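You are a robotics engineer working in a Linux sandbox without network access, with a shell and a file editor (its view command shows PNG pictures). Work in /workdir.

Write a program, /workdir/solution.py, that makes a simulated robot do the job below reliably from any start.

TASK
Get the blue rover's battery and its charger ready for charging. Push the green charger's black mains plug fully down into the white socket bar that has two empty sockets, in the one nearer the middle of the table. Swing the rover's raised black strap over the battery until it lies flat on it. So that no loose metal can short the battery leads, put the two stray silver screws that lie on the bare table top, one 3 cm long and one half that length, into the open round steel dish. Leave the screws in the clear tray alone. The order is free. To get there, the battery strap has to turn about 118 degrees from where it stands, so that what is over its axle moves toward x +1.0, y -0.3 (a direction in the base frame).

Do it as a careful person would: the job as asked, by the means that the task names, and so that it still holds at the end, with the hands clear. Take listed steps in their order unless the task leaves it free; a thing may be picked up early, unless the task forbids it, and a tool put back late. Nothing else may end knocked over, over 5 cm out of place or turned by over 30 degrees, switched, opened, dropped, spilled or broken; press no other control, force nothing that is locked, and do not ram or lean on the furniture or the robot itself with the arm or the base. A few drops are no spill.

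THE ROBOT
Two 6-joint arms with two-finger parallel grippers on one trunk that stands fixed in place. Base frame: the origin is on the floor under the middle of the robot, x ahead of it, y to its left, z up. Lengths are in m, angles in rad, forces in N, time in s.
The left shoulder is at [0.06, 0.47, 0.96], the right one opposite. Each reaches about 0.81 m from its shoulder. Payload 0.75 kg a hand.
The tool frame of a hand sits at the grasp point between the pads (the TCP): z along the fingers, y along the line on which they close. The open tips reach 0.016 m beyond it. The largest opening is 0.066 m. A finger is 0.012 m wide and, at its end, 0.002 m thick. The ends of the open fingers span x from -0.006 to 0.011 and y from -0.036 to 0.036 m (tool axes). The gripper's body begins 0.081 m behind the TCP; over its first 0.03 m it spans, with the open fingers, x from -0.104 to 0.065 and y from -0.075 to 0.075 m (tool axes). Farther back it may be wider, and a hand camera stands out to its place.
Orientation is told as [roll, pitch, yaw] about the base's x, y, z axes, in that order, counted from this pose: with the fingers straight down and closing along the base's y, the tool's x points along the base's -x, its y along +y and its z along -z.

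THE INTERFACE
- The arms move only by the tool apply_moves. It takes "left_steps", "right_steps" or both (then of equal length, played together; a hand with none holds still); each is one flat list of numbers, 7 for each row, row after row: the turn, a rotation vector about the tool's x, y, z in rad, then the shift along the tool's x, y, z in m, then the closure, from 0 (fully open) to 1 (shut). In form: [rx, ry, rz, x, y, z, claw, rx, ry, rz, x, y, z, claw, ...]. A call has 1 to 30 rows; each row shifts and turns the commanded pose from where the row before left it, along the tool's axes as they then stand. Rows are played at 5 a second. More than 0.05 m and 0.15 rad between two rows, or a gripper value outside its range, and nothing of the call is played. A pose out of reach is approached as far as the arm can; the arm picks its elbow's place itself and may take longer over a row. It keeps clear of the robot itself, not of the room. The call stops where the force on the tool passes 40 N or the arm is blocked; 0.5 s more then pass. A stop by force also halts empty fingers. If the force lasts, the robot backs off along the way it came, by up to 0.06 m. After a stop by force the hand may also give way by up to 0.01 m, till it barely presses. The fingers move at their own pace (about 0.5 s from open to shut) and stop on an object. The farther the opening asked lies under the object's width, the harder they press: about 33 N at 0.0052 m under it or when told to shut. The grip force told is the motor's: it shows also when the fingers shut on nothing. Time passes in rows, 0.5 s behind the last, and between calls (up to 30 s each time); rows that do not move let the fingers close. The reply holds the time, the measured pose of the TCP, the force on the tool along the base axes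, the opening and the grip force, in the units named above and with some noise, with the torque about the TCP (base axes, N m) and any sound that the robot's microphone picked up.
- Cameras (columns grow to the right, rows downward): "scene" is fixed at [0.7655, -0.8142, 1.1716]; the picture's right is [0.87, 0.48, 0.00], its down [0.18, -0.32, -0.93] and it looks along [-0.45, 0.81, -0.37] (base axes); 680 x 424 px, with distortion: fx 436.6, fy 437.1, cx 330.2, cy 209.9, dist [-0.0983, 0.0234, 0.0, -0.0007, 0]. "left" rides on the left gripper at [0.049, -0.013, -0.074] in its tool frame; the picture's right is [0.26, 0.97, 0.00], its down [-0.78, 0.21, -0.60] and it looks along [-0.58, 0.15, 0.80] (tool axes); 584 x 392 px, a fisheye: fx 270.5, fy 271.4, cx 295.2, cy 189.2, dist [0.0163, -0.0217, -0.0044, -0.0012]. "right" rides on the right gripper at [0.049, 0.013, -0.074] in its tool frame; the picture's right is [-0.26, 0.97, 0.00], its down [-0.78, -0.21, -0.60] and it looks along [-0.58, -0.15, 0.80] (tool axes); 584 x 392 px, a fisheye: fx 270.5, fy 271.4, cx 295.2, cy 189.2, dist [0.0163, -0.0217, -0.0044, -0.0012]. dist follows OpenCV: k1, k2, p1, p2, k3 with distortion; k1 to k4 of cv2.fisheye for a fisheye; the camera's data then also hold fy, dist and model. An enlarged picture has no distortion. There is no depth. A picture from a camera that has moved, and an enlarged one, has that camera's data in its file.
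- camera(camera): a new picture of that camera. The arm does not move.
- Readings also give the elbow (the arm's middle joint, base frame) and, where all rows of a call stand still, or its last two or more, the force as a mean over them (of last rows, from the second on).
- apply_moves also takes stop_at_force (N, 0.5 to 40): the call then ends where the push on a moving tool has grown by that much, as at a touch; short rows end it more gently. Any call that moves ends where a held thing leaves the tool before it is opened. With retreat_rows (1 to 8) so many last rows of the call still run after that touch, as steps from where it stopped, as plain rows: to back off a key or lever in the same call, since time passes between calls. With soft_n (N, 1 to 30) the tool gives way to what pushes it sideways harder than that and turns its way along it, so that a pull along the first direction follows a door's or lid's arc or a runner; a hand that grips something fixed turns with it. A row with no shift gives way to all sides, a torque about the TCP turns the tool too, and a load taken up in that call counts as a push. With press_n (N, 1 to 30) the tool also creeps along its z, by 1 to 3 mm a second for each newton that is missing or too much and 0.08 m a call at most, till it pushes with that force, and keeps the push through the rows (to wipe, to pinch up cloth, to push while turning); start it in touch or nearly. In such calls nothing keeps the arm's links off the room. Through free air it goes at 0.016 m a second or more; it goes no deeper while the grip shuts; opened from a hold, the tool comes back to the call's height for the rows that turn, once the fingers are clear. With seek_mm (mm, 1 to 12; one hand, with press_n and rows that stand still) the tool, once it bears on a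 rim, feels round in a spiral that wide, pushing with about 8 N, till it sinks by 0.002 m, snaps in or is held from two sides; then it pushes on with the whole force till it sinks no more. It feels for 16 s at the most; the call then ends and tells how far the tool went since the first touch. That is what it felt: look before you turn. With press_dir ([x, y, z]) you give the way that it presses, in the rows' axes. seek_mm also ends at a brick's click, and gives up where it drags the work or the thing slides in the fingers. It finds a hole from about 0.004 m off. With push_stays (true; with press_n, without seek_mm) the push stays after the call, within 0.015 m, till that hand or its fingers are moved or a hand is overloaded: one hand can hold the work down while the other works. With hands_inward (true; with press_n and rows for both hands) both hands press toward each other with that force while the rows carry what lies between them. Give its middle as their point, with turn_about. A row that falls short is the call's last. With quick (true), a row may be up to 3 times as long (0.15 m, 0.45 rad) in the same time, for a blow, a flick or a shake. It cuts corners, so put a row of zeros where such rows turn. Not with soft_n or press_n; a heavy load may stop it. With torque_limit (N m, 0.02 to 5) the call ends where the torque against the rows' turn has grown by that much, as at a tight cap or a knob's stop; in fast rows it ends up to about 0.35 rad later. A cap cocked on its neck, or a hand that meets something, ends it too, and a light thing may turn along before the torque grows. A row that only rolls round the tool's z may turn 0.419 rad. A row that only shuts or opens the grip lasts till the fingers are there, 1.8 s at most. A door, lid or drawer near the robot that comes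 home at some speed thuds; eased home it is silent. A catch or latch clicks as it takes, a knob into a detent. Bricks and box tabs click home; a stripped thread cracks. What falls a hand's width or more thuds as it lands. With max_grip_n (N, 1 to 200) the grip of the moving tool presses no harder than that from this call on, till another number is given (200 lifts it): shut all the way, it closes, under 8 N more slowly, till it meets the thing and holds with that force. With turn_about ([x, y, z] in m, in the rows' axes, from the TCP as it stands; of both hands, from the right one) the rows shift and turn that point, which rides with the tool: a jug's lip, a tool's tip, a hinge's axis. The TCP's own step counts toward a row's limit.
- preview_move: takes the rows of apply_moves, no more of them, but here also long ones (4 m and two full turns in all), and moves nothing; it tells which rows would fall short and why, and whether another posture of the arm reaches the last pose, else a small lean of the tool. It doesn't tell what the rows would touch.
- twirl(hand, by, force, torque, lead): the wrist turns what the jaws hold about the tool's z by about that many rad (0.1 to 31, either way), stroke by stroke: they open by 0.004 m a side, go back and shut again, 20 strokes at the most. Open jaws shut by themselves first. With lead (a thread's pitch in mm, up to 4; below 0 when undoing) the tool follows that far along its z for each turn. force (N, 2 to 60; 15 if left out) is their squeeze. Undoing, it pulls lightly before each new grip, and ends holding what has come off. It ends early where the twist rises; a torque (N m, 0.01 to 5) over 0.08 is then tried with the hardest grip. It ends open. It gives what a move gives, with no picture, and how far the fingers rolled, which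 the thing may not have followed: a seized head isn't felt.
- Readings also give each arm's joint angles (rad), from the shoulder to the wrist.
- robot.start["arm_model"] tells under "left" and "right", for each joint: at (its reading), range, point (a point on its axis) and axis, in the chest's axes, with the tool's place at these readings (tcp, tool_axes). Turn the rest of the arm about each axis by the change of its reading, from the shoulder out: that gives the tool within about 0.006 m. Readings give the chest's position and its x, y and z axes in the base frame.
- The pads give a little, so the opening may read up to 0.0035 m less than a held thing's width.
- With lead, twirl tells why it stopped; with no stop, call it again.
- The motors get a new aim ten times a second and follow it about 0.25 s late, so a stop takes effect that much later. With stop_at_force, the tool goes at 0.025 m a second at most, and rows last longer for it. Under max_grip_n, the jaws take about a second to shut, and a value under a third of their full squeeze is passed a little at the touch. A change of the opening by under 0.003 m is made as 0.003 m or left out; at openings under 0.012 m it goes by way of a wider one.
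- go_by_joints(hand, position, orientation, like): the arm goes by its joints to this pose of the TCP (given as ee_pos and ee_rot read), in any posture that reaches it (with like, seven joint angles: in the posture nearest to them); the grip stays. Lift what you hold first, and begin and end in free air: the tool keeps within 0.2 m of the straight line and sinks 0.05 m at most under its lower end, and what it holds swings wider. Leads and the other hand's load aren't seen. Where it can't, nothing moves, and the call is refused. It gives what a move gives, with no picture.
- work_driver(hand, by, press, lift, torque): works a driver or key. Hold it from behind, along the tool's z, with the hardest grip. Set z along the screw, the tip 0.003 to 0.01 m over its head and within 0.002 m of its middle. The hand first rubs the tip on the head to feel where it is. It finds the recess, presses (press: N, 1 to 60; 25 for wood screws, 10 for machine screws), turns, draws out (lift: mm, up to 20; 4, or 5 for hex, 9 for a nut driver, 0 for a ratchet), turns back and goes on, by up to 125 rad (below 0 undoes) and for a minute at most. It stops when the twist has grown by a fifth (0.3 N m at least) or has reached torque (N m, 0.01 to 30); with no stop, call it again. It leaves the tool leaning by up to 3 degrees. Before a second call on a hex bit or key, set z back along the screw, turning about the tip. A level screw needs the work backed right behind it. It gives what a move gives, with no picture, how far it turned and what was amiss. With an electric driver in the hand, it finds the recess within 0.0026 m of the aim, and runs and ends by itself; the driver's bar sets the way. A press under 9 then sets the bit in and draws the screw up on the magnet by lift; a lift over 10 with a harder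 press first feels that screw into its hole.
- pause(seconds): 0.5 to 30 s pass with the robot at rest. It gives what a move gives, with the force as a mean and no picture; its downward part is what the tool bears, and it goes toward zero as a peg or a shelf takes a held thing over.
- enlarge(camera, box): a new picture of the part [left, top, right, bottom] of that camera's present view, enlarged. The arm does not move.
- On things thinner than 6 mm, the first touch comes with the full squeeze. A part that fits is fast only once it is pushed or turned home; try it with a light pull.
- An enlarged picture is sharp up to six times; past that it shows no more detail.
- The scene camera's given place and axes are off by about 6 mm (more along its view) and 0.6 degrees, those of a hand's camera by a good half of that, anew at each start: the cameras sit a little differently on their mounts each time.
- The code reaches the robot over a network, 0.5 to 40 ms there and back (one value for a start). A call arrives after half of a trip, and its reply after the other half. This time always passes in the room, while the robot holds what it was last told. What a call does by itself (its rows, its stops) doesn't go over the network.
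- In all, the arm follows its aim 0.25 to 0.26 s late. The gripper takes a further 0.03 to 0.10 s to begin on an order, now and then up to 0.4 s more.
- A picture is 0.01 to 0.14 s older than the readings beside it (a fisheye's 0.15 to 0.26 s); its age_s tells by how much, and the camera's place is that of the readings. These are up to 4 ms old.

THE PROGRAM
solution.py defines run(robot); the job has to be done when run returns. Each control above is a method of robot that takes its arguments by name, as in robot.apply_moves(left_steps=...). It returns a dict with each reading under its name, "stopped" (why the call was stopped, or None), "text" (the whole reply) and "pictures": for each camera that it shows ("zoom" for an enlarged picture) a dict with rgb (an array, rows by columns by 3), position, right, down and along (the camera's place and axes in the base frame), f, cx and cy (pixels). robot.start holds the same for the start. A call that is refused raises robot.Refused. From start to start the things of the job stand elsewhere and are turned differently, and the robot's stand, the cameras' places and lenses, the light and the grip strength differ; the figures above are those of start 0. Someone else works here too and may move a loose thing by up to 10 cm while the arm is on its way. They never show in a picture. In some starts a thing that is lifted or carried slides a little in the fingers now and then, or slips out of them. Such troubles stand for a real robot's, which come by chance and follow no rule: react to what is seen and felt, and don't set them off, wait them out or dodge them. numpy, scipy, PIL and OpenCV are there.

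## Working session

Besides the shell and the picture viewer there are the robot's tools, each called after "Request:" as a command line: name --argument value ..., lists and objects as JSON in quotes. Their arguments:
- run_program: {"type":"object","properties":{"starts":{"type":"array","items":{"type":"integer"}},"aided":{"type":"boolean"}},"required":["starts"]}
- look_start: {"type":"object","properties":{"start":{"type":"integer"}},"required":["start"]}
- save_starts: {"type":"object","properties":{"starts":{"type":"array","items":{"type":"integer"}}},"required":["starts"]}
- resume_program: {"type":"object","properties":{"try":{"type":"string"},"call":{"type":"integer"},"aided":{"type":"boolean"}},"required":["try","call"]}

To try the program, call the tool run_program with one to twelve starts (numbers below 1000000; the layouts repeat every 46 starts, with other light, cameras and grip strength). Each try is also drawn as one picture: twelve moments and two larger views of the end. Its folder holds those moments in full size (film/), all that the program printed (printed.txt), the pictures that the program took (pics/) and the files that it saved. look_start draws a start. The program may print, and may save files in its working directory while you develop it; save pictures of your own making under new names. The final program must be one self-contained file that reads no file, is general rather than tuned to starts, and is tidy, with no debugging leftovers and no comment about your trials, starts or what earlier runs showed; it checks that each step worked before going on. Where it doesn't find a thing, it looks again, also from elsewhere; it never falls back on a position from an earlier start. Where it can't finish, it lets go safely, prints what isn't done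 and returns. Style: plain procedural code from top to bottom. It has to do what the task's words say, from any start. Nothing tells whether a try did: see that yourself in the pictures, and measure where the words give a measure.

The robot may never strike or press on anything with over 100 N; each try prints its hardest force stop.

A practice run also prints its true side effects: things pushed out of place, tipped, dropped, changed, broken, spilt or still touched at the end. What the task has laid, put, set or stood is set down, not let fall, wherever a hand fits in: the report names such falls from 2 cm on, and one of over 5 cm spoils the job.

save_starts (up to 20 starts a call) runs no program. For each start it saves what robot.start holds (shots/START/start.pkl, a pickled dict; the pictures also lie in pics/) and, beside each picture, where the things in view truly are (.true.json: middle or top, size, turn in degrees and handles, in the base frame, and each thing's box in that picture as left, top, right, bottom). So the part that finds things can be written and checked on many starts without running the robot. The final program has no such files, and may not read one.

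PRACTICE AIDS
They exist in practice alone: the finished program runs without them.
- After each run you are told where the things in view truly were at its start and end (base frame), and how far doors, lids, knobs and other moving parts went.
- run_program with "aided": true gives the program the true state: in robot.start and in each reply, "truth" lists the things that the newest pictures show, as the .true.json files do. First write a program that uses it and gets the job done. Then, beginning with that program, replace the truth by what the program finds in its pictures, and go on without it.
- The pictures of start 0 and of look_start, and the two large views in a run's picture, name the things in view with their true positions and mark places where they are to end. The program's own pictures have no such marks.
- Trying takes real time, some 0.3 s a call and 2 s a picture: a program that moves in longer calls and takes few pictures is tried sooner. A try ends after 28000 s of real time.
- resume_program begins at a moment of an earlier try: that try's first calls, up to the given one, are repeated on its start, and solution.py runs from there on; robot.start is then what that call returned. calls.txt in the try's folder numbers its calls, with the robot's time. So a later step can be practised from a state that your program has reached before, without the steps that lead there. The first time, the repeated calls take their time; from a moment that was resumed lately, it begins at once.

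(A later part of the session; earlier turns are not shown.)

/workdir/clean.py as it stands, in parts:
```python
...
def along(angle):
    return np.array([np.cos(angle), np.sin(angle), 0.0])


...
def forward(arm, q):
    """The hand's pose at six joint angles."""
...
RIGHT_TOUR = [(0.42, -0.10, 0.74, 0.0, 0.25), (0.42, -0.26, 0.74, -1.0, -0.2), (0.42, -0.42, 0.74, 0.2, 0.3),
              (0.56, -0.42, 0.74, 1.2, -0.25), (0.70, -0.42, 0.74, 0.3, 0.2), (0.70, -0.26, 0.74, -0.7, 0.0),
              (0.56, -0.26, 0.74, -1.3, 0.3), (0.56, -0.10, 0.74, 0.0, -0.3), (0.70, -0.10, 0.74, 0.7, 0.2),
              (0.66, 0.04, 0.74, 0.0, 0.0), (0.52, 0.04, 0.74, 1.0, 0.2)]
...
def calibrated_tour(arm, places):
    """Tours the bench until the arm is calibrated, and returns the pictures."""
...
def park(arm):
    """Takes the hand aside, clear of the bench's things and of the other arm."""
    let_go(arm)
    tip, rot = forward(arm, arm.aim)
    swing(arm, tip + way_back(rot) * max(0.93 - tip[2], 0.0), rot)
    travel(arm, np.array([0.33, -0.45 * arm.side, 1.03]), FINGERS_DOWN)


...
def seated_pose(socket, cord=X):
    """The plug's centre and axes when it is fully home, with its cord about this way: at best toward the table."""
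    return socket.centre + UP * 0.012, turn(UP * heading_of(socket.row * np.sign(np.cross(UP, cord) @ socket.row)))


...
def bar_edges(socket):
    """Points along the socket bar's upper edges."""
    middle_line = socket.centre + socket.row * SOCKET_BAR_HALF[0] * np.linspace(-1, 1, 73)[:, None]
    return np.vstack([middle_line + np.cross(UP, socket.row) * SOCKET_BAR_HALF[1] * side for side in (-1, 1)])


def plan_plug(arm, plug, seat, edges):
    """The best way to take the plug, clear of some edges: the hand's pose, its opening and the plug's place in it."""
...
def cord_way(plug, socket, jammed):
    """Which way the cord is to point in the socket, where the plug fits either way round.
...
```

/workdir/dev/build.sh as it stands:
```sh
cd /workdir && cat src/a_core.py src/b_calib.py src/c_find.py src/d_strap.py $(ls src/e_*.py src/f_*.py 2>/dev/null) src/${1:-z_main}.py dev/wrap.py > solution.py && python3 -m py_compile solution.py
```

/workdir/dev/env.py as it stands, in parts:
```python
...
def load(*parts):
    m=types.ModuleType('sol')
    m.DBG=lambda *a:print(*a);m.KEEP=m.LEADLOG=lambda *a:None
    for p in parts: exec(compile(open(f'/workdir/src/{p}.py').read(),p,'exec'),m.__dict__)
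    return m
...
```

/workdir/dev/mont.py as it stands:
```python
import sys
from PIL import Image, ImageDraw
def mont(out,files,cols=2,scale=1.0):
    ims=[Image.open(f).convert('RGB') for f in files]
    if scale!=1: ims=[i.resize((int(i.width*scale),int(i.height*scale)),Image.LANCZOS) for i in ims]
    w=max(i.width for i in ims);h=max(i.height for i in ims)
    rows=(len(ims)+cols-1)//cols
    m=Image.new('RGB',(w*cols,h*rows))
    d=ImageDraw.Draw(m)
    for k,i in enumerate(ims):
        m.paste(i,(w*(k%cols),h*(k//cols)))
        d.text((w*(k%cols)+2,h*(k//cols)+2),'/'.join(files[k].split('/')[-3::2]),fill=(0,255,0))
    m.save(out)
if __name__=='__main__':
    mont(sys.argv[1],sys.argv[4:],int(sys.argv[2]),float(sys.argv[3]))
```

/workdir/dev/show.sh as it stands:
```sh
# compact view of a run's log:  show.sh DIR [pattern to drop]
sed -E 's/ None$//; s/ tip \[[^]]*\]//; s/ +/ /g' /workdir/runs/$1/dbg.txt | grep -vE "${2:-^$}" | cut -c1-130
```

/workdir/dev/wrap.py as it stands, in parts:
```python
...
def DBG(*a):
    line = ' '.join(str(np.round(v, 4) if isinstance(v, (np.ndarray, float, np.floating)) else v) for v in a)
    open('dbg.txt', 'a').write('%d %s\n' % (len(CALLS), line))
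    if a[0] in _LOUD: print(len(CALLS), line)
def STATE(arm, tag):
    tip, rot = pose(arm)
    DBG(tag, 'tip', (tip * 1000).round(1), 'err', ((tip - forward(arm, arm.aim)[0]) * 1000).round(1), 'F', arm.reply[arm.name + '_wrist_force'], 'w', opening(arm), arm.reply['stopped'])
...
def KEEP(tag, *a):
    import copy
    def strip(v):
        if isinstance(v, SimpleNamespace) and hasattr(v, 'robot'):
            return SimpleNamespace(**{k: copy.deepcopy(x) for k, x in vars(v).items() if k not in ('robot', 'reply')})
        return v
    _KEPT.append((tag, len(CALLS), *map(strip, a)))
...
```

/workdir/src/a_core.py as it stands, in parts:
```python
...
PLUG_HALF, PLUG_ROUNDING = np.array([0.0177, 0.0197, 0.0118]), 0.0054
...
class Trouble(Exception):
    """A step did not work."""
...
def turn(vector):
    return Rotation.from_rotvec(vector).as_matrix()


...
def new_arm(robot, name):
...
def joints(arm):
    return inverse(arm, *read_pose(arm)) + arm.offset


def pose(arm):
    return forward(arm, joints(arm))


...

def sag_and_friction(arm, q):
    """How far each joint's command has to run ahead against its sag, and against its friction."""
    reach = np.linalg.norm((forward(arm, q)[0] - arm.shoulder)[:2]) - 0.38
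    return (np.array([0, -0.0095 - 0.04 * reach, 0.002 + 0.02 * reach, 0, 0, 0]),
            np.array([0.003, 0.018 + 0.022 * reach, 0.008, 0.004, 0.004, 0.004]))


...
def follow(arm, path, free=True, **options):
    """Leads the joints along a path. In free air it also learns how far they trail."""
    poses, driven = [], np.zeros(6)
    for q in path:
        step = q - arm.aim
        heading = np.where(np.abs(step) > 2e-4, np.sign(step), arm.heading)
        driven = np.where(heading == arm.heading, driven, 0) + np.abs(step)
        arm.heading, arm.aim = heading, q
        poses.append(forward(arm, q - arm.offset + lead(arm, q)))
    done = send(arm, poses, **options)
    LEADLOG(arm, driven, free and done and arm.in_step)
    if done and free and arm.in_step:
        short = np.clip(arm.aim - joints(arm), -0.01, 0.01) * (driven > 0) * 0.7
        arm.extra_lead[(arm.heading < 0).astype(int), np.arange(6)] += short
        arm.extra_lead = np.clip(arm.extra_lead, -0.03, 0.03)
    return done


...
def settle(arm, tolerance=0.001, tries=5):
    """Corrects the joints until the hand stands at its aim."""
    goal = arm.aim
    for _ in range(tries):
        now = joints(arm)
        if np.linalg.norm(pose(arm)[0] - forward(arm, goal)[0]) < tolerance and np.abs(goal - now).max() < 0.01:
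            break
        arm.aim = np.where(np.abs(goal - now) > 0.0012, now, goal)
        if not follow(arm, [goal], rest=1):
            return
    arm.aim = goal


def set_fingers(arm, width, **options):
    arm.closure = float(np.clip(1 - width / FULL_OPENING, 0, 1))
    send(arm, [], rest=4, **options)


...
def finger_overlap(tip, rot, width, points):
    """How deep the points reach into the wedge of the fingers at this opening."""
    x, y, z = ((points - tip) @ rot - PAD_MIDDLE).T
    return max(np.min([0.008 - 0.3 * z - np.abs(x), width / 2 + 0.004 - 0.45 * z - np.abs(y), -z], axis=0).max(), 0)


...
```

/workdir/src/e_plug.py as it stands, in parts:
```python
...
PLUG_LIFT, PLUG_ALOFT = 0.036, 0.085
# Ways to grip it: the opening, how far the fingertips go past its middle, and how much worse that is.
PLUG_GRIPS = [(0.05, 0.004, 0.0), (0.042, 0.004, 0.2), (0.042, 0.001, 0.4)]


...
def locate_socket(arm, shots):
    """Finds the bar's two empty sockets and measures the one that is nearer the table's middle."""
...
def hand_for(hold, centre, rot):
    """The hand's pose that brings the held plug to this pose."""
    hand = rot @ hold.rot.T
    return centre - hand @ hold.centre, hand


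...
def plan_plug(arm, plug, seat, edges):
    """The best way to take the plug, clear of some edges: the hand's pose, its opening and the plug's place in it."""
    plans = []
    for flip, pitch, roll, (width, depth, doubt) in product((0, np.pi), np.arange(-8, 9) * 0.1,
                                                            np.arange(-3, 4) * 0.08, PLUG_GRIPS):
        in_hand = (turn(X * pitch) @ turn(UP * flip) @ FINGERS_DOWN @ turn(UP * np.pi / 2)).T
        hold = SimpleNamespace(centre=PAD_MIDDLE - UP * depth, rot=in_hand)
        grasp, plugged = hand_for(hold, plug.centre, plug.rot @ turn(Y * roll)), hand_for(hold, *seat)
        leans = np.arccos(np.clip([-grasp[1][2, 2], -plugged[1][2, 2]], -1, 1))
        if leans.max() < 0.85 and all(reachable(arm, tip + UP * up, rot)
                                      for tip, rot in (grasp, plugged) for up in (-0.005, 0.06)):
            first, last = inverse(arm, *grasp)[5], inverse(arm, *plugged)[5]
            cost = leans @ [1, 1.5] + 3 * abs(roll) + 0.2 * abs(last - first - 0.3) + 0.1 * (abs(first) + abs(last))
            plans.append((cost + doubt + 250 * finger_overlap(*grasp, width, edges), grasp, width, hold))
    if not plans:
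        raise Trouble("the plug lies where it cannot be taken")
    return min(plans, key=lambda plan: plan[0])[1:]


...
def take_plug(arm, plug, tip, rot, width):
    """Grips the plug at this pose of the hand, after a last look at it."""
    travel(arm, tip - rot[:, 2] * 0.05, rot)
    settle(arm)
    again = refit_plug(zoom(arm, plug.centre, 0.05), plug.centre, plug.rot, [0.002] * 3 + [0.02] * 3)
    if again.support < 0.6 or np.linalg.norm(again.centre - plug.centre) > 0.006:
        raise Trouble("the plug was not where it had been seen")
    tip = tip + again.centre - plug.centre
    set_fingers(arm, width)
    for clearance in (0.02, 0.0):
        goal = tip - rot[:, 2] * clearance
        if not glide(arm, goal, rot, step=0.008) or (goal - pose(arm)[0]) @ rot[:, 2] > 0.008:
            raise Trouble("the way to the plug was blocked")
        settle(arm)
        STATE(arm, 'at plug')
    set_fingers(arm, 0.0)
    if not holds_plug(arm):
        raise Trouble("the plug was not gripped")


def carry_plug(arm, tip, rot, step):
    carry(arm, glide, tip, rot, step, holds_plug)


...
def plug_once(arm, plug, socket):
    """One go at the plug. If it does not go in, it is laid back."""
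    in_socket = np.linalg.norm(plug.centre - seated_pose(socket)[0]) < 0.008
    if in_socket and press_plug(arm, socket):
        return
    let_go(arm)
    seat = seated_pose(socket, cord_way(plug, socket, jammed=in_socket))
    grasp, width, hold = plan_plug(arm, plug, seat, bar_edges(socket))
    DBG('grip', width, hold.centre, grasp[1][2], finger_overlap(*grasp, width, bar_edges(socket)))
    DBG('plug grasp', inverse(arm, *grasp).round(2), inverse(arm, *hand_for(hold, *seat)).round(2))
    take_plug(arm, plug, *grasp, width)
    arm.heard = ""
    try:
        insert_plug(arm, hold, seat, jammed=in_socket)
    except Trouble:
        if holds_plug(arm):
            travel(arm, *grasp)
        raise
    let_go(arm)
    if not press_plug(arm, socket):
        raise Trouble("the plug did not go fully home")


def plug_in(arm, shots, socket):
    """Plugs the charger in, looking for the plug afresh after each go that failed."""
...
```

```bash
cd /workdir; python3 dev/mont.py dev/a.png 3 0.8 runs/038_start89/pics/{120,124,127,136,176,191}_zoom.png; ls shots | tr '\n' ' '; python3 - <<'E'
import pickle,sys
sys.path.insert(0,'/workdir')
st,log,truth,kept,lead=pickle.load(open('runs/038_start89/calls.pkl','rb'))
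for t in st['truth']:
    print({k:v for k,v in t.items() if k not in('box',)})
E
```

```text
0 1 10 11 12 13 14 15 16 17 18 19 2 20 21 22 23 24 25 26 27 28 29 3 4 5 6 7 8 9 {'name': 'battery charger plug', 'centre': [0.422, -0.369, 0.761], 'size': [0.036, 0.04, 0.043], 'yaw': -168.0, 'tilt': 1, 'foot_top_z': [0.739, 0.783]}
{'name': 'socket', 'centre': [0.352, -0.31, 0.768], 'size': [0.084, 0.084, 0.022], 'yaw': 90.0, 'tilt': 0, 'foot_top_z': [0.757, 0.779]}
{'name': 'battery strap', 'centre': [0.472, 0.259, 0.88], 'handles': [[0.468, 0.26, 0.903]], 'moves': 'turns', 'axis': [-0.26, -0.97, 0.0], 'pivot': [0.487, 0.255, 0.853], 'now': 120.0, 'shut_open': [-3.0, 170.0]}
{'name': 'steel parts dish', 'centre': [0.559, -0.211, 0.752], 'size': [0.09, 0.088, 0.023], 'yaw': -18.0, 'tilt': 0, 'foot_top_z': [0.74, 0.763]}
{'name': 'balance wire', 'centre': [0.45, 0.121, 0.798], 'corners': [[0.451, 0.027, 0.743], [0.451, 0.027, 0.743], [0.479, 0.196, 0.853], [0.453, 0.186, 0.859]], 'top_z': 0.859}
{'name': 'balance wire', 'centre': [0.453, 0.119, 0.799], 'corners': [[0.454, 0.027, 0.743], [0.454, 0.027, 0.743], [0.481, 0.195, 0.853], [0.456, 0.182, 0.86]], 'top_z': 0.86}
{'name': 'balance wire', 'centre': [0.456, 0.118, 0.798], 'corners': [[0.458, 0.027, 0.743], [0.458, 0.027, 0.743], [0.482, 0.195, 0.853], [0.458, 0.181, 0.859]], 'top_z': 0.86}
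{'name': 'balance wire', 'centre': [0.458, 0.118, 0.798], 'corners': [[0.461, 0.027, 0.743], [0.461, 0.027, 0.743], [0.484, 0.194, 0.853], [0.46, 0.18, 0.859]], 'top_z': 0.86}
{'name': 'start button', 'centre': [0.407, -0.038, 0.788], 'handles': [[0.407, -0.038, 0.79]], 'moves': 'slides', 'axis': [0.0, 0.0, -1.0], 'now': -0.0, 'shut_open': [0.0, 0.002]}
{'name': 'battery power lead', 'centre': [0.484, 0.092, 0.799], 'corners': [[0.478, 0.194, 0.847], [0.494, -0.008, 0.746], [0.494, -0.008, 0.746], [0.478, 0.194, 0.847]], 'top_z': 0.848}
{'name': 'battery return lead', 'centre': [0.495, 0.09, 0.796], 'corners': [[0.487, 0.19, 0.844], [0.505, -0.008, 0.746], [0.505, -0.008, 0.746], [0.487, 0.19, 0.844]], 'top_z': 0.844}
{'name': 'balance board', 'centre': [0.34, 0.055, 0.744], 'size': [0.03, 0.04, 0.008], 'yaw': 90.0, 'tilt': 0, 'foot_top_z': [0.74, 0.748]}
{'name': 'charger mode switch', 'centre': [0.407, -0.08, 0.789], 'handles': [[0.407, -0.08, 0.79]], 'moves': 'slides', 'axis': [0.0, 1.0, 0.0], 'now': 0.0, 'shut_open': [0.0, 0.01]}
{'name': 'balance board lead', 'centre': [0.344, 0.011, 0.746], 'corners': [[0.34, 0.04, 0.744], [0.35, -0.017, 0.752], [0.35, -0.017, 0.752], [0.34, 0.04, 0.744]], 'top_z': 0.752}
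{'name': 'charge current dial', 'centre': [0.408, -0.121, 0.793], 'handles': [[0.408, -0.121, 0.796]], 'moves': 'turns', 'axis': [0.0, 0.0, -1.0], 'pivot': [0.408, -0.121, 0.785], 'now': 0.0, 'shut_open': [0.0, 180.0]}
{'name': 'battery charger', 'centre': [0.385, -0.085, 0.762], 'size': [0.135, 0.105, 0.045], 'yaw': 90.0, 'tilt': 0, 'foot_top_z': [0.74, 0.785]}
```

View /workdir/dev/a.png

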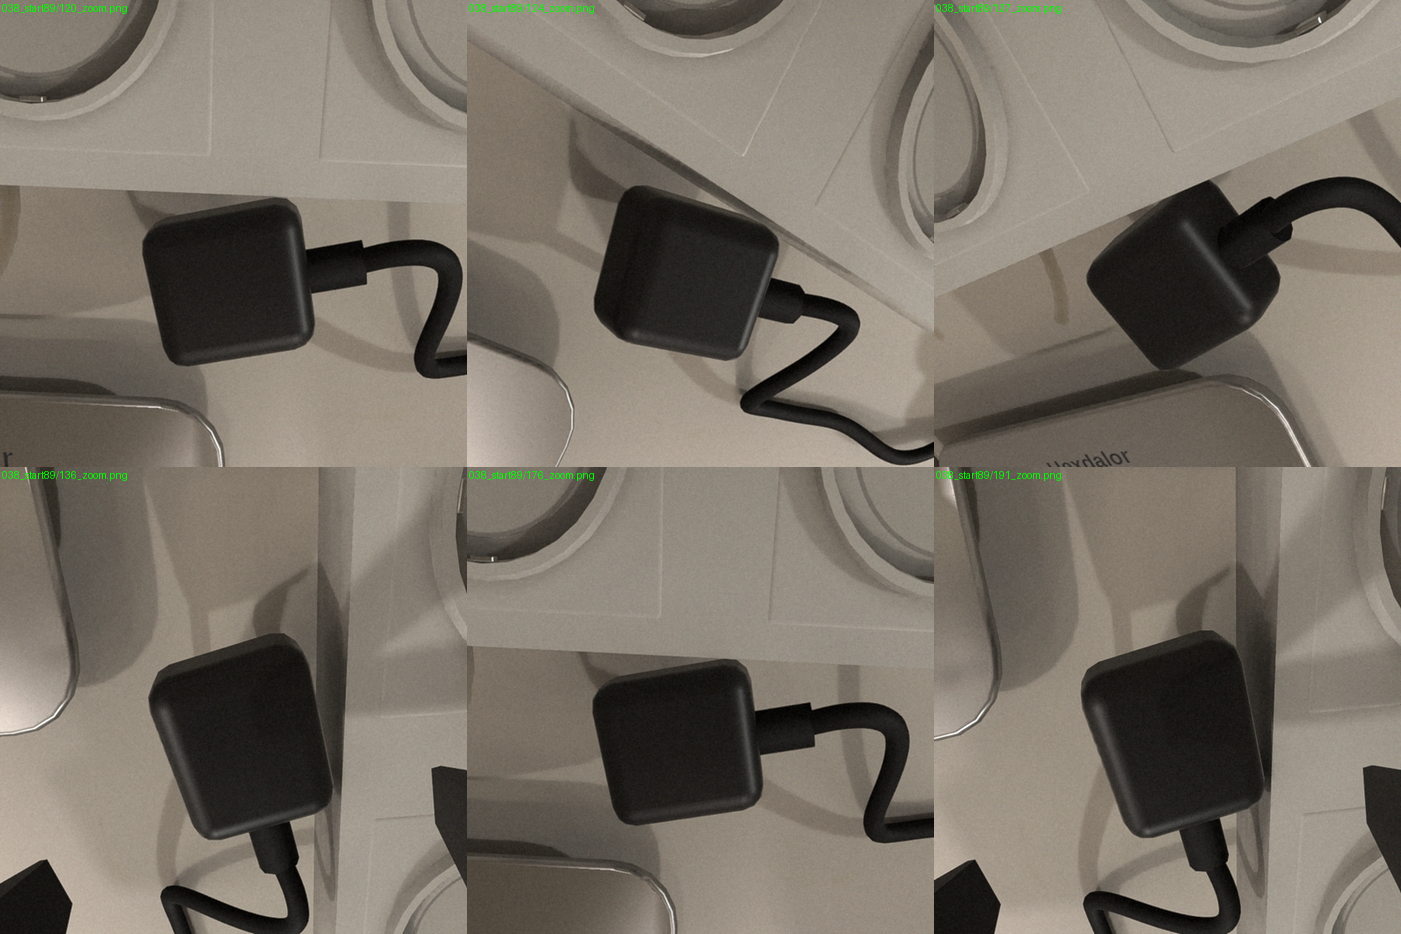

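```bash
cd /workdir; cat > dev/t48.py <<'E'
import pickle,glob,sys,numpy as np
sys.path.insert(0,'/workdir')
from types import SimpleNamespace
import importlib.util
sp=importlib.util.spec_from_file_location('s','/workdir/clean.py');S=importlib.util.module_from_spec(sp);sp.loader.exec_module(S)
rows=[]
for d in sorted(glob.glob('runs/03[0-9]_*'))+sorted(glob.glob('runs/02[5-9]_*')):
    try: st,log,truth,kept,lead=pickle.load(open(d+'/calls.pkl','rb'))
    except Exception as e: continue
    for name,n,aim,head,driven,ld,j,off,free in lead:
        r=log[n-1][2]
        if free and not r['stopped']:
            arm=SimpleNamespace(side=1 if name=='right' else -1,shoulder=np.array([0.06,-0.47 if name=='right' else .47,0.96]))
            tip=S.forward(arm,j)[0]; a=S.forward(arm,aim)[0]
            rows.append((r[name+'_wrist_force'][2],tip[2],(tip-a)[2],np.linalg.norm((tip-arm.shoulder)[:2]),d,n,name))
F=np.array([r[:4] for r in rows]);print(len(F),np.percentile(F[:,0],[0,1,50,90,99,99.9,100]))
hi=F[:,1]>0.81
print('high',np.percentile(F[hi,0],[0,1,50,90,99,99.9,100]))
for r in sorted(rows,key=lambda r:-r[0])[:40]: print(np.round(r[:4],4),r[4][5:],r[5],r[6])
E
python3 dev/t48.py
```

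```text
2871 [-13.1   -11.13    0.      5.9     7.63   35.052  37.7  ]
high [-13.1   -11.3    -0.7     5.9     7.4     8.878   9.4  ]
[3.770e+01 7.752e-01 5.400e-03 3.767e-01] 038_start89 170 right
[3.580e+01 7.789e-01 1.230e-02 3.777e-01] 035_start43 157 right
[3.540e+01 7.787e-01 1.240e-02 3.764e-01] 035_start43 113 right
[3.500e+01 7.768e-01 7.000e-03 3.765e-01] 038_start89 121 right
[3.370e+01 7.752e-01 5.400e-03 3.767e-01] 038_start89 169 right
[3.310e+01 7.753e-01 5.500e-03 3.763e-01] 038_start89 171 right
[3.180e+01 7.771e-01 7.900e-03 3.749e-01] 038_start43 119 right
[2.950e+01 7.753e-01 5.500e-03 3.765e-01] 038_start89 168 right
[2.940e+01 7.768e-01 7.000e-03 3.761e-01] 038_start89 120 right
[2.630e+01 7.770e-01 7.800e-03 3.748e-01] 038_start43 118 right
[2.590e+01 7.754e-01 5.600e-03 3.764e-01] 038_start89 167 right
[2.400e+01 7.769e-01 7.100e-03 3.759e-01] 038_start89 119 right
[1.930e+01 7.754e-01 5.600e-03 3.764e-01] 038_start89 166 right
[ 9.4000e+00  1.0282e+00 -2.4000e-03  5.1010e-01] 030_start0 14 left
[ 9.3000e+00  1.0244e+00 -5.6000e-03  5.1070e-01] 030_start37 14 left
[ 8.900e+00  1.022e+00 -8.100e-03  5.092e-01] 033_start39 14 left
[ 8.800e+00  1.024e+00 -5.000e-04  4.908e-01] 030_start0 26 left
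[ 8.700e+00  1.026e+00 -4.100e-03  5.100e-01] 030_start24 14 left
[ 8.300e+00  1.022e+00 -8.100e-03  5.084e-01] 027_start39 14 left
[ 8.3000e+00  1.0226e+00 -1.5000e-03  4.8910e-01] 027_start39 26 left
[ 8.2000e+00  1.0981e+00 -5.0000e-03  3.5620e-01] 038_start89 2 right
[ 8.1000e+00  1.0225e+00 -1.4000e-03  4.9200e-01] 038_start28 26 left
[8.100e+00 8.149e-01 2.200e-03 3.349e-01] 038_start28 126 right
[ 8.0000e+00  1.0229e+00 -7.1000e-03  5.0870e-01] 038_start44 14 left
[ 7.9000e+00  1.0256e+00 -4.3000e-03  5.0820e-01] 038_start28 14 left
[ 7.8000e+00  1.0225e+00 -1.7000e-03  4.9150e-01] 030_start24 26 left
[ 7.8000e+00  1.0292e+00 -7.0000e-04  2.7060e-01] 038_start43 3 right
[ 7.700e+00  8.226e-01 -8.000e-04  3.316e-01] 030_start39 153 right
[ 7.700e+00  9.239e-01 -6.000e-03  4.943e-01] 038_start89 221 right
[7.600e+00 8.228e-01 2.000e-04 3.811e-01] 035_start44 148 right
[7.600e+00 7.924e-01 6.000e-04 3.329e-01] 027_start39 265 right
[ 7.5000e+00  1.0223e+00 -1.8000e-03  4.8870e-01] 030_start39 26 left
[ 7.500e+00  8.204e-01 -1.500e-03  3.351e-01] 035_start43 181 right
[7.400e+00 8.245e-01 7.000e-04 3.285e-01] 031_start39 40 right
[ 7.400e+00  8.219e-01 -1.900e-03  3.284e-01] 031_start39 464 right
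[ 7.4000e+00  1.0243e+00 -5.6000e-03  5.0820e-01] 035_start43 14 left
[7.400e+00 8.239e-01 4.000e-04 3.308e-01] 038_start28 151 right
[ 7.400e+00  7.554e-01 -3.000e-04  5.627e-01] 038_start89 330 right
[ 7.400e+00  8.232e-01 -6.000e-04  3.321e-01] 027_start39 363 right
[ 7.300e+00  8.206e-01 -1.800e-03  3.825e-01] 030_start0 145 right
```

```bash
cd /workdir; python3 - <<'E'
import re
p='src/a_core.py';s=open(p).read()
s=s.replace('''def sag_and_friction(arm, q):''','''def bears(arm):
    """True if something pushes the hand up harder than the joints' friction can make it seem."""
    return arm.reply[arm.name + "_wrist_force"][2] > 15


def sag_and_friction(arm, q):''')
s=s.replace("    if done and free and arm.in_step:\n","    if done and free and arm.in_step and not bears(arm):\n")
s=s.replace('''    """Corrects the joints until the hand stands at its aim."""
    goal = arm.aim
    for _ in range(tries):
        now = joints(arm)
        if np.linalg.norm(pose(arm)[0] - forward(arm, goal)[0]) < tolerance and np.abs(goal - now).max() < 0.01:
            break
''','''    """Corrects the joints until the hand stands at its aim, or bears on something."""
    goal = arm.aim
    for _ in range(tries):
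        now, miss = joints(arm), np.linalg.norm(pose(arm)[0] - forward(arm, goal)[0])
        if bears(arm) or miss < tolerance and np.abs(goal - now).max() < 0.01:
            break
''')
open(p,'w').write(s)
p='src/e_plug.py';s=open(p).read()
s=s.replace('''# Ways to grip it: the opening, how far the fingertips go past its middle, and how much worse that is.
PLUG_GRIPS = [(0.05, 0.004, 0.0), (0.042, 0.004, 0.2), (0.042, 0.001, 0.4)]
''','''# Ways to grip it: the opening, how far the fingertips go past its middle and aside from it, and how much worse that is.
PLUG_GRIPS = [(0.05, 0.004, 0.0, 0.0), (0.042, 0.004, 0.0, 0.2), (0.042, 0.004, 0.003, 0.35),
              (0.042, 0.004, -0.003, 0.35), (0.042, 0.001, 0.003, 0.6), (0.042, 0.001, -0.003, 0.6)]
''')
s=s.replace('''    for flip, pitch, roll, (width, depth, doubt) in product((0, np.pi), np.arange(-8, 9) * 0.1,
                                                            np.arange(-3, 4) * 0.08, PLUG_GRIPS):
''','''    for flip, pitch, roll, (width, depth, aside, doubt) in product((0, np.pi), np.arange(-8, 9) * 0.1,
                                                                   np.arange(-3, 4) * 0.08, PLUG_GRIPS):
''')
s=s.replace('''        grasp, plugged = hand_for(hold, plug.centre, plug.rot @ turn(Y * roll)), hand_for(hold, *seat)
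''','''        grasp = hand_for(hold, plug.centre + plug.rot[:, 0] * aside, plug.rot @ turn(Y * roll))
        plugged = hand_for(hold, *seat)
''')
s=s.replace("250 * finger_overlap(*grasp, width, edges), grasp, width, hold))","250 * finger_overlap(*grasp, width + 0.004, edges), grasp, width, hold))")
s=s.replace("DBG('grip', width, hold.centre, grasp[1][2],","DBG('grip', width, hold.centre, grasp[1][2], 'aside', (grasp[0] - plug.centre) @ plug.rot[:, 0],")
open(p,'w').write(s)
E
python3 dev/strip.py; ls shots/0 shots/0/pics 2>/dev/null
```

```text
unused: set() lines 1483 longest 120
shots/0:
pics
start.pkl

shots/0/pics:
000_left.json
000_left.png
000_left.true.json
000_right.json
000_right.png
000_right.true.json
000_scene.json
000_scene.png
000_scene.true.json
```

Request:
save_starts --starts '[30,31,32,33,34,35,36,37,38,39,40,41,42,43,44,45]'

```text
shots/30: start.pkl, pics/000_scene.true.json, pics/000_right.true.json, pics/000_left.true.json
shots/31: start.pkl, pics/000_scene.true.json, pics/000_right.true.json, pics/000_left.true.json
shots/32: start.pkl, pics/000_scene.true.json, pics/000_right.true.json, pics/000_left.true.json
shots/33: start.pkl, pics/000_scene.true.json, pics/000_right.true.json, pics/000_left.true.json
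shots/34: start.pkl, pics/000_scene.true.json, pics/000_right.true.json, pics/000_left.true.json
shots/35: start.pkl, pics/000_scene.true.json, pics/000_right.true.json, pics/000_left.true.json
shots/36: start.pkl, pics/000_scene.true.json, pics/000_right.true.json, pics/000_left.true.json
shots/37: start.pkl, pics/000_scene.true.json, pics/000_right.true.json, pics/000_left.true.json
shots/38: start.pkl, pics/000_scene.true.json, pics/000_right.true.json, pics/000_left.true.json
shots/39: start.pkl, pics/000_scene.true.json, pics/000_right.true.json, pics/000_left.true.json
shots/40: start.pkl, pics/000_scene.true.json, pics/000_right.true.json, pics/000_left.true.json
shots/41: start.pkl, pics/000_scene.true.json, pics/000_right.true.json, pics/000_left.true.json
shots/42: start.pkl, pics/000_scene.true.json, pics/000_right.true.json, pics/000_left.true.json
shots/43: start.pkl, pics/000_scene.true.json, pics/000_right.true.json, pics/000_left.true.json
shots/44: start.pkl, pics/000_scene.true.json, pics/000_right.true.json, pics/000_left.true.json
shots/45: start.pkl, pics/000_scene.true.json, pics/000_right.true.json, pics/000_left.true.json
```

```bash
cd /workdir; cat > dev/t49.py <<'E'
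import json,glob,sys,time,numpy as np
from types import SimpleNamespace
import importlib.util
sp=importlib.util.spec_from_file_location('s','/workdir/clean.py');S=importlib.util.module_from_spec(sp);sp.loader.exec_module(S)
arm=SimpleNamespace(side=1,shoulder=np.array([0.06,-0.47,0.96]),offset=np.zeros(6))
for n in range(46):
    T={}
    for f in glob.glob(f'shots/{n}/pics/*.true.json'):
        j=json.load(open(f))
        for t in (j if isinstance(j,list) else j.get('things',j.get('truth'))): T[t['name']]=t
    if 'battery charger plug' not in T or 'socket' not in T: print(n,'n/a');continue
    p,s=T['battery charger plug'],T['socket']
    sock=SimpleNamespace(centre=np.array([*s['centre'][:2],S.SOCKET_FACE]),row=S.along(np.radians(s['yaw'])))
    plug=SimpleNamespace(centre=np.array([*p['centre'][:2],0.7705]),rot=S.turn(S.UP*np.radians(p['yaw'])))
    if p['centre'][0]-s['centre'][0]>0.11: continue
    t0=time.time()
    seat=S.seated_pose(sock,S.cord_way(plug,sock,False))
    g,w,h=S.plan_plug(arm,plug,seat,S.bar_edges(sock))
    print(n,'dx %.3f'%(p['centre'][0]-s['centre'][0]),p['yaw'],'w',w,'depth',-h.centre[2],'aside %.4f'%((g[0]-plug.centre)@plug.rot[:,0]),g[1][2].round(2),'over %.4f'%S.finger_overlap(*g,w+.004,S.bar_edges(sock)),'%.1fs'%(time.time()-t0))
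E
python3 dev/t49.py
```

```text
7 dx 0.107 -2.0 w 0.05 depth 0.004 aside 0.0000 [ 0.  0. -1.] over 0.0000 0.6s
8 dx 0.098 15.0 w 0.05 depth 0.004 aside -0.0000 [ 0.  0. -1.] over 0.0000 0.7s
43 dx 0.070 -168.0 w 0.042 depth 0.001 aside -0.0030 [ 0.  0. -1.] over 0.0020 0.6s
```

```bash
cd /workdir; cat > src/z_test.py <<'E'


def run(robot):
    left, right = new_arm(robot, "left"), new_arm(robot, "right")
    park(left)
    shots = calibrated_tour(right, RIGHT_TOUR)
    socket = locate_socket(right, shots)
    KEEP('tour', shots, right, socket)
    plug_in(right, shots, socket)
    park(right)
E
sh dev/build.sh z_test && echo ok
```

```text
ok
```

Request:
run_program --starts '[43,89]' --aided true

```text
start 43: the program ran to its end; ended at 222 s after 137 calls; force stops 0; side effects: none; picture: runs/040_start43/film.png
truly, at the start (base frame, m): battery charger plug middle [0.422, -0.369, 0.761], turned -168.0 degrees; socket middle [0.352, -0.31, 0.768], turned 90.0 degrees; battery strap middle [0.472, 0.259, 0.88], turned to 120.0 degrees (shut -3.0, open 170.0); long screw middle [0.602, -0.097, 0.742], turned -6.0 degrees; steel parts dish middle [0.559, -0.211, 0.752], turned -18.0 degrees; short screw middle [0.626, -0.319, 0.742], turned -5.0 degrees; balance wire middle [0.45, 0.121, 0.798]; balance wire middle [0.453, 0.119, 0.799]; balance wire middle [0.456, 0.118, 0.798]; balance wire middle [0.458, 0.118, 0.798]; battery power lead middle [0.484, 0.092, 0.799]; start button middle [0.407, -0.038, 0.788], slid to -0.0 (shut 0.0, open 0.002); battery return lead middle [0.495, 0.09, 0.796]; balance board middle [0.34, 0.055, 0.744], turned 90.0 degrees; balance board lead middle [0.344, 0.011, 0.746]; charger mode switch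 middle [0.407, -0.08, 0.789], slid to 0.0 (shut 0.0, open 0.01)
truly, at the end (base frame, m): battery charger plug middle [0.352, -0.31, 0.782], turned 90.0 degrees; socket middle [0.352, -0.31, 0.768], turned 90.0 degrees; battery strap middle [0.472, 0.259, 0.88], turned to 120.0 degrees (shut -3.0, open 170.0); long screw middle [0.602, -0.097, 0.742], turned -6.0 degrees; steel parts dish middle [0.559, -0.211, 0.752], turned -18.0 degrees; short screw middle [0.626, -0.319, 0.742], turned -5.0 degrees; slotted wall panel middle [0.407, 0.333, 0.849], turned 75.0 degrees; rover battery middle [0.516, 0.267, 0.839], turned 75.0 degrees; drive wheel middle [0.393, 0.258, 0.778], turned to 0.0 degrees (shut 0.0, open 360.0); rover chassis middle [0.559, 0.397, 0.805], turned 75.0 degrees; organiser lid middle [0.525, 0.623, 0.818], turned to 91.0 degrees (shut 0.0, open 92.0); controller module middle [0.594, 0.338, 0.849], turned 75.0 degrees; battery charger cord middle [0.418, -0.256, 0.759]; timber stand middle [0.523, 0.282, 0.776], turned 75.0 degrees; kitchen scale middle [0.57, -0.455, 0.749], turned 90.0 degrees; terminal block middle [0.452, 0.652, 0.75], turned 33.0 degrees
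truly, parts that move: battery strap turns from -3 (shut) to 170 (open) degrees: 120 at the start, 120 to 120 on the way, 120 at the end; start button slides from 0 (shut) to 2 (open) mm: -0 at the start, -0 to -0 on the way, -0 at the end; charger mode switch slides from 0 (shut) to 10 (open) mm: 0 at the start, 0 to 0 on the way, 0 at the end; charge current dial turns from 0 (shut) to 180 (open) degrees: 0 at the start, 0 to 0 on the way, 0 at the end; drive wheel turns from 0 (shut) to 360 (open) degrees: 0 at the start, 0 to 0 on the way, 0 at the end; organiser lid turns from 0 (shut) to 92 (open) degrees: 91 at the start, 91 to 91 on the way, 91 at the end; main switch slides from 0 (shut) to 10 (open) mm: 0 at the start, 0 to 0 on the way, 0 at the end; kitchen scale tare button slides from 0 (shut) to 2 (open) mm: -0 at the start, -0 to -0 on the way, -0 at the end
65 TROUBLE the way to the plug was blocked

start 89: the program ran to its end; ended at 216 s after 134 calls; force stops 0; side effects: none; picture: runs/040_start89/film.png
truly, at the start (base frame, m): battery charger plug middle [0.422, -0.369, 0.761], turned -168.0 degrees; socket middle [0.352, -0.31, 0.768], turned 90.0 degrees; battery strap middle [0.472, 0.259, 0.88], turned to 120.0 degrees (shut -3.0, open 170.0); steel parts dish middle [0.559, -0.211, 0.752], turned -18.0 degrees; balance wire middle [0.45, 0.121, 0.798]; balance wire middle [0.453, 0.119, 0.799]; balance wire middle [0.456, 0.118, 0.798]; balance wire middle [0.458, 0.118, 0.798]; start button middle [0.407, -0.038, 0.788], slid to -0.0 (shut 0.0, open 0.002); battery power lead middle [0.484, 0.092, 0.799]; battery return lead middle [0.495, 0.09, 0.796]; balance board middle [0.34, 0.055, 0.744], turned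 90.0 degrees; charger mode switch middle [0.407, -0.08, 0.789], slid to 0.0 (shut 0.0, open 0.01); balance board lead middle [0.344, 0.011, 0.746]; charge current dial middle [0.408, -0.121, 0.793], turned to 0.0 degrees (shut 0.0, open 180.0); battery charger middle [0.385, -0.085, 0.762], turned 90.0 degrees
truly, at the end (base frame, m): battery charger plug middle [0.352, -0.31, 0.782], turned 90.0 degrees; socket middle [0.352, -0.31, 0.768], turned 90.0 degrees; battery strap middle [0.472, 0.259, 0.88], turned to 120.0 degrees (shut -3.0, open 170.0); steel parts dish middle [0.559, -0.211, 0.752], turned -18.0 degrees; slotted wall panel middle [0.407, 0.333, 0.849], turned 75.0 degrees; rover battery middle [0.516, 0.267, 0.839], turned 75.0 degrees; rover chassis middle [0.559, 0.397, 0.805], turned 75.0 degrees; organiser lid middle [0.525, 0.623, 0.818], turned to 91.0 degrees (shut 0.0, open 92.0); controller module middle [0.594, 0.338, 0.849], turned 75.0 degrees; battery charger cord middle [0.417, -0.256, 0.758]; timber stand middle [0.523, 0.282, 0.776], turned 75.0 degrees; kitchen scale middle [0.57, -0.455, 0.749], turned 90.0 degrees; terminal block middle [0.452, 0.652, 0.75], turned 33.0 degrees; terminal block middle [0.442, 0.684, 0.75], turned 45.0 degrees; terminal block middle [0.464, 0.673, 0.75], turned 10.0 degrees; parts organiser middle [0.51, 0.67, 0.753], turned 18.0 degrees
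truly, parts that move: battery strap turns from -3 (shut) to 170 (open) degrees: 120 at the start, 120 to 120 on the way, 120 at the end; start button slides from 0 (shut) to 2 (open) mm: -0 at the start, -0 to -0 on the way, -0 at the end; charger mode switch slides from 0 (shut) to 10 (open) mm: 0 at the start, 0 to 0 on the way, 0 at the end; charge current dial turns from 0 (shut) to 180 (open) degrees: 0 at the start, 0 to 0 on the way, 0 at the end; organiser lid turns from 0 (shut) to 92 (open) degrees: 91 at the start, 91 to 91 on the way, 91 at the end; main switch slides from 0 (shut) to 10 (open) mm: 0 at the start, 0 to 0 on the way, 0 at the end; kitchen scale tare button slides from 0 (shut) to 2 (open) mm: -0 at the start, -0 to -0 on the way, -0 at the end; drive wheel turns from 0 (shut) to 360 (open) degrees: 0 at the start, 0 to 0 on the way, 0 at the end
68 TROUBLE the way to the plug was blocked
```

```bash
cd /workdir; sh dev/show.sh 040_start43 'touch|over screw' | head -70; echo ------; sh dev/show.sh 040_start89 'touch|over screw' | head -90; grep -h 'at plug' runs/040_start*/dbg.txt | cut -c1-120
```

```text
37 sockets 6 6 6
46 level right -0.0028
55 plug [ 0.4169 -0.3519 0.7705] [-165.9 0.3 -1.8] 0.95
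55 plug [ 0.4169 -0.3519 0.7706] [-165.8 0.8 -2.3] 0.95
55 grip 0.042 [ 0.0025 0. -0.001 ] [-0.0395 0.0651 -0.9971] aside -0.0029 0
55 plug grasp [ 0.3 0.46 1.92 0.06 0.82 -1.56] [ 0.55 0.28 2.15 -0. 0.71 0.51]
60 refit [ 0.6 -1. 0.4] [-0. -0.1 0. ] 0.95
64 at plug err [-0.2 -0.9 0.3] F [-3.4, -2.5, -10.2] w 0.0419
65 TROUBLE the way to the plug was blocked
94 plug [ 0.4181 -0.3509 0.7708] [-165.6 -0.2 -2.1] 0.95
94 plug [ 0.4181 -0.3509 0.7708] [-165.6 0.2 -2.2] 0.9667
94 grip 0.042 [ 0.0025 0. -0.001 ] [-0.0383 -0.0039 -0.9993] aside -0.003 0
94 plug grasp [ 0.31 0.43 1.98 0.06 0.73 -1.56] [0.55 0.28 2.15 0. 0.71 0.51]
99 refit [ 0.6 -0.4 0.3] [-0.1 0.1 0. ] 0.95
101 at plug err [-0.5 0.2 -0.2] F [3.9, 1.1, 6.8] w 0.0419
105 at plug err [ 0.7 -0.3 0.7] F [-10.4, -4.2, 5.3] w 0.0416
112 refit [-0.2 -0.3 -1.4] [ 3.1 -0. 0.2] 0.65
114 above err [-0.1 0.5 -0.2] F [12.4, 9.4, -6.3] w 0.035
115 in 13.1 err [ 2.4 -0.2 4.1] F [2.5, 3.1, 12.5] w 0.035
116 push 6.2 err [3.3 0.4 8.2] F [0.8, 0.7, 22.9] w 0.035
117 push 6.0 err [3.8 0.7 9.5] F [0.0, 0.0, 27.4] w 0.035
118 push 5.8 err [ 4.2 0.9 10.8] F [-0.4, -0.9, 31.0] w 0.035
127 push 5.6 err [1.2 0.3 7.6] F [-5.6, -2.7, 23.5] w 0.0122
128 push 5.5 err [1.7 0.6 9. ] F [-6.0, -2.7, 26.9] w 0.0122
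129 push 5.2 err [ 2.2 0.8 10.2] F [-2.1, -0.9, 29.5] w 0.0122
130 push 4.9 err [ 2.8 1. 11.4] F [-3.2, -1.6, 32.7] w 0.0122
131 push 0.9 snap err [2.4 1.2 8.9] F [-1.4, 1.5, 28.1] w 0.0122
132 push 0.7 snap err [ 2.6 1.4 10.2] F [-0.8, 1.6, 33.0] w 0.0122
------
37 sockets 6 6 6
46 level right -0.0028
55 plug [ 0.4157 -0.3523 0.7705] [-165.6 0.9 -0.1] 0.95
55 grip 0.042 [ 0.0025 0. -0.001 ] [-0.0015 0.065 -0.9979] aside -0.0029 0
55 plug grasp [ 0.32 0.46 1.93 0.01 0.82 -1.51] [ 0.55 0.28 2.15 -0. 0.71 0.51]
63 refit [ 0.7 -0.5 0.2] [ 0. -0.2 0.1] 0.95
67 at plug err [ 0.3 -0.2 -0.3] F [8.9, 4.6, -7.4] w 0.042
68 TROUBLE the way to the plug was blocked
97 plug [ 0.4188 -0.3512 0.7705] [-164.8 2.8 -0.6] 0.9667
97 grip 0.042 [ 0.0025 0. -0.004 ] [-0.0109 0.0307 -0.9995] aside -0.0027 0
97 plug grasp [ 0.32 0.45 1.95 0.02 0.77 -1.53] [ 0.55 0.28 2.15 -0. 0.7 0.51]
101 refit [ 0.7 -0.7 0.4] [-0.1 -0.3 -0. ] 0.9
103 at plug err [ 0.1 -0.6 0.1] F [4.8, 1.7, 6.7] w 0.042
104 at plug err [-0.1 0.1 0.9] F [2.5, 0.4, 5.8] w 0.042
111 refit [-0.3 -4.1 2. ] [1. 0.1 0.1] 0.45
112 above err [-0.5 0.2 0.1] F [4.5, 3.1, 6.3] w 0.0353
113 in 13.2 err [3.3 0.3 4.2] F [5.0, 2.7, 13.3] w 0.0353
114 push 7.3 err [5.4 0.9 9.3] F [1.9, -0.9, 26.2] w 0.035
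115 push 6.7 err [ 5.8 1.1 10.2] F [-2.4, -2.5, 29.4] w 0.035
124 push 5.3 err [ 1.6 -0.3 7.3] F [-3.2, -0.2, 25.7] w 0.0123
125 push 4.8 err [ 2. -0.1 8.3] F [-2.7, -1.4, 28.4] w 0.0123
126 push 4.8 err [2.3 0.3 9.8] F [-2.7, -1.8, 30.5] w 0.0123
127 push 0.3 snap err [2.3 0.7 6.8] F [-2.3, -1.5, 25.0] w 0.0123
128 push 0.0 snap err [2.5 0.9 8. ] F [0.5, 0.8, 30.6] w 0.0123
129 push -0.1 snap err [3. 1.3 9.4] F [-1.3, -0.1, 36.7] w 0.0123
64 at plug tip [ 419.6 -349.2  790.4] err [-0.2 -0.9  0.3] F [-3.4, -2.5, -10.2] w 0.0419 None
101 at plug tip [ 419.4 -348.   790. ] err [-0.5  0.2 -0.2] F [3.9, 1.1, 6.8] w 0.0419 None
105 at plug tip [ 420.4 -347.7  770.9] err [ 0.7 -0.3  0.7] F [-10.4, -4.2, 5.3] w 0.0416 None
67 at plug tip [ 418.7 -348.6  789.4] err [ 0.3 -0.2 -0.3] F [8.9, 4.6, -7.4] w 0.042 None
103 at plug tip [ 420.7 -348.2  787.2] err [ 0.1 -0.6  0.1] F [4.8, 1.7, 6.7] w 0.042 None
104 at plug tip [ 419.9 -347.5  768. ] err [-0.1  0.1  0.9] F [2.5, 0.4, 5.8] w 0.042 None
```

```bash
cd /workdir; cat > dev/t50.py <<'E'
import pickle,glob,sys,numpy as np
from types import SimpleNamespace
import importlib.util
sp=importlib.util.spec_from_file_location('s','/workdir/clean.py');S=importlib.util.module_from_spec(sp);sp.loader.exec_module(S)
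np.set_printoptions(suppress=True,linewidth=200)
for d,rng in (('040_start43',range(61,68)),('040_start89',range(64,71))):
    st,log,truth,kept,lead=pickle.load(open('runs/'+d+'/calls.pkl','rb'))
    print(d)
    for name,n,aim,head,driven,ld,j,off,free in lead:
        if n in rng:
            r=log[n-1][2]
            arm=SimpleNamespace(side=1,shoulder=np.array([0.06,-0.47,0.96]))
            tip=S.forward(arm,j)[0]; a=S.forward(arm,aim)[0]
            print(n,(tip*1000).round(1),((tip-a)*1000).round(1),r['right_wrist_force'],r['right_moment'],r['right_grip_width'],[ (t['centre'],t['yaw'],t['tilt']) for t in r.get('truth',[]) or [] if 'plug' in t['name']])
    last=None
    for i,(nm,k,r) in enumerate(log[:110]):
        for t in r.get('truth',[]) or []:
            if t['name']=='battery charger plug' and (t['centre'],t['yaw'])!=last: last=(t['centre'],t['yaw']);print('  ',i+1,last,t['tilt'])
E
python3 dev/t50.py
```

```text
040_start43
62 [ 419.4 -347.   789.4] [-0.5  1.3 -0.6] [1.6, 0.7, 4.4] [0.04, 0.0, -0.05] 0.0419 [([0.422, -0.369, 0.761], -168.0, 1)]
63 [ 419.5 -349.3  789.3] [-0.4 -1.1 -0.7] [-13.8, -3.3, 1.7] [0.08, -0.36, 0.05] 0.0419 [([0.422, -0.369, 0.761], -168.0, 1)]
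64 [ 419.7 -349.2  790.3] [-0.2 -0.9  0.3] [-3.4, -2.5, -10.2] [0.1, -0.46, 0.09] 0.0419 [([0.422, -0.369, 0.761], -168.0, 1)]
65 [ 421.1 -349.1  781.4] [ 2.7 -1.2 11.4] [3.7, -0.5, 32.1] [-0.44, 1.49, -0.22] 0.0436 [([0.423, -0.369, 0.761], -168.0, 2)]
66 [ 420.9 -348.   835.2] [0.2 0.5 0.3] [-3.3, -0.2, -9.2] [0.18, -0.41, -0.07] 0.0419 [([0.424, -0.369, 0.761], -168.0, 2)]
   1 ([0.422, -0.369, 0.761], -168.0) 1
   65 ([0.423, -0.369, 0.761], -168.0) 2
   66 ([0.424, -0.369, 0.761], -168.0) 2
   102 ([0.424, -0.369, 0.761], -167.0) 2
   106 ([0.427, -0.368, 0.761], -167.0) 2
   107 ([0.424, -0.369, 0.814], -167.0) 2
   108 ([0.448, -0.278, 0.812], 95.0) 6
   109 ([0.45, -0.275, 0.811], 91.0) 6
   110 ([0.351, -0.309, 0.817], 91.0) 7
040_start89
65 [ 418.9 -346.8  790.4] [0.5 1.5 0.6] [4.4, 0.7, 5.7] [-0.24, 0.37, 0.03] 0.042 [([0.422, -0.369, 0.761], -168.0, 1)]
66 [ 418.5 -347.   789.3] [ 0.2  1.4 -0.5] [2.3, 1.7, 6.1] [-0.05, 0.13, -0.06] 0.042 [([0.422, -0.369, 0.761], -168.0, 1)]
67 [ 418.7 -348.5  789.4] [ 0.3 -0.2 -0.3] [8.9, 4.6, -7.4] [0.24, -0.38, -0.05] 0.042 [([0.422, -0.369, 0.761], -168.0, 1)]
68 [ 420.7 -347.5  781.1] [ 3.6  1.2 11.3] [2.4, 2.9, 30.6] [-0.52, 1.45, -0.1] 0.0437 [([0.424, -0.368, 0.761], -168.0, 1)]
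69 [ 418.  -348.8  834.5] [-1.1 -0.7 -0.5] [-2.6, 0.2, -10.1] [0.2, -0.4, 0.03] 0.042 [([0.425, -0.368, 0.761], -167.0, 2)]
   1 ([0.422, -0.369, 0.761], -168.0) 1
   68 ([0.424, -0.368, 0.761], -168.0) 1
   69 ([0.425, -0.368, 0.761], -167.0) 2
   105 ([0.428, -0.368, 0.761], -166.0) 2
   106 ([0.427, -0.367, 0.816], -166.0) 2
   107 ([0.451, -0.277, 0.814], 95.0) 2
   108 ([0.452, -0.275, 0.814], 91.0) 2
   109 ([0.353, -0.31, 0.817], 91.0) 2
```

```bash
cd /workdir; python3 - <<'E'
p='src/e_plug.py';s=open(p).read()
s=s.replace('''# Ways to grip it: the opening, how far the fingertips go past its middle and aside from it, and how much worse that is.
PLUG_GRIPS = [(0.05, 0.004, 0.0, 0.0), (0.042, 0.004, 0.0, 0.2), (0.042, 0.004, 0.003, 0.35),
              (0.042, 0.004, -0.003, 0.35), (0.042, 0.001, 0.003, 0.6), (0.042, 0.001, -0.003, 0.6)]
''','''# Ways to grip it: the opening, how far the fingertips go past its middle, and how much worse that is.
PLUG_GRIPS = [(0.05, 0.004, 0.0), (0.042, 0.004, 0.2), (0.042, 0.001, 0.4)]
''')
s=s.replace('''    for flip, pitch, roll, (width, depth, aside, doubt) in product((0, np.pi), np.arange(-8, 9) * 0.1,
                                                                   np.arange(-3, 4) * 0.08, PLUG_GRIPS):
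''','''    for flip, pitch, roll, (width, depth, doubt) in product((0, np.pi), np.arange(-8, 9) * 0.1,
                                                            np.arange(-3, 4) * 0.08, PLUG_GRIPS):
''')
s=s.replace('''        grasp = hand_for(hold, plug.centre + plug.rot[:, 0] * aside, plug.rot @ turn(Y * roll))
        plugged = hand_for(hold, *seat)
''','''        grasp, plugged = hand_for(hold, plug.centre, plug.rot @ turn(Y * roll)), hand_for(hold, *seat)
''')
s=s.replace('''        STATE(arm, 'at plug')
    set_fingers(arm, 0.0)
''','''        STATE(arm, 'at plug')
    if bears(arm):
        set_fingers(arm, 2 * PLUG_HALF[0] + 0.0015)
        STATE(arm, 'narrowed')
        settle(arm)
        STATE(arm, 'settled')
    set_fingers(arm, 0.0)
    STATE(arm, 'gripped')
''').replace("> 0.008:\n            raise Trouble(\"the way","> 0.009:\n            raise Trouble(\"the way")
open(p,'w').write(s)
E
sh dev/build.sh z_test && echo ok
```

```text
ok
```

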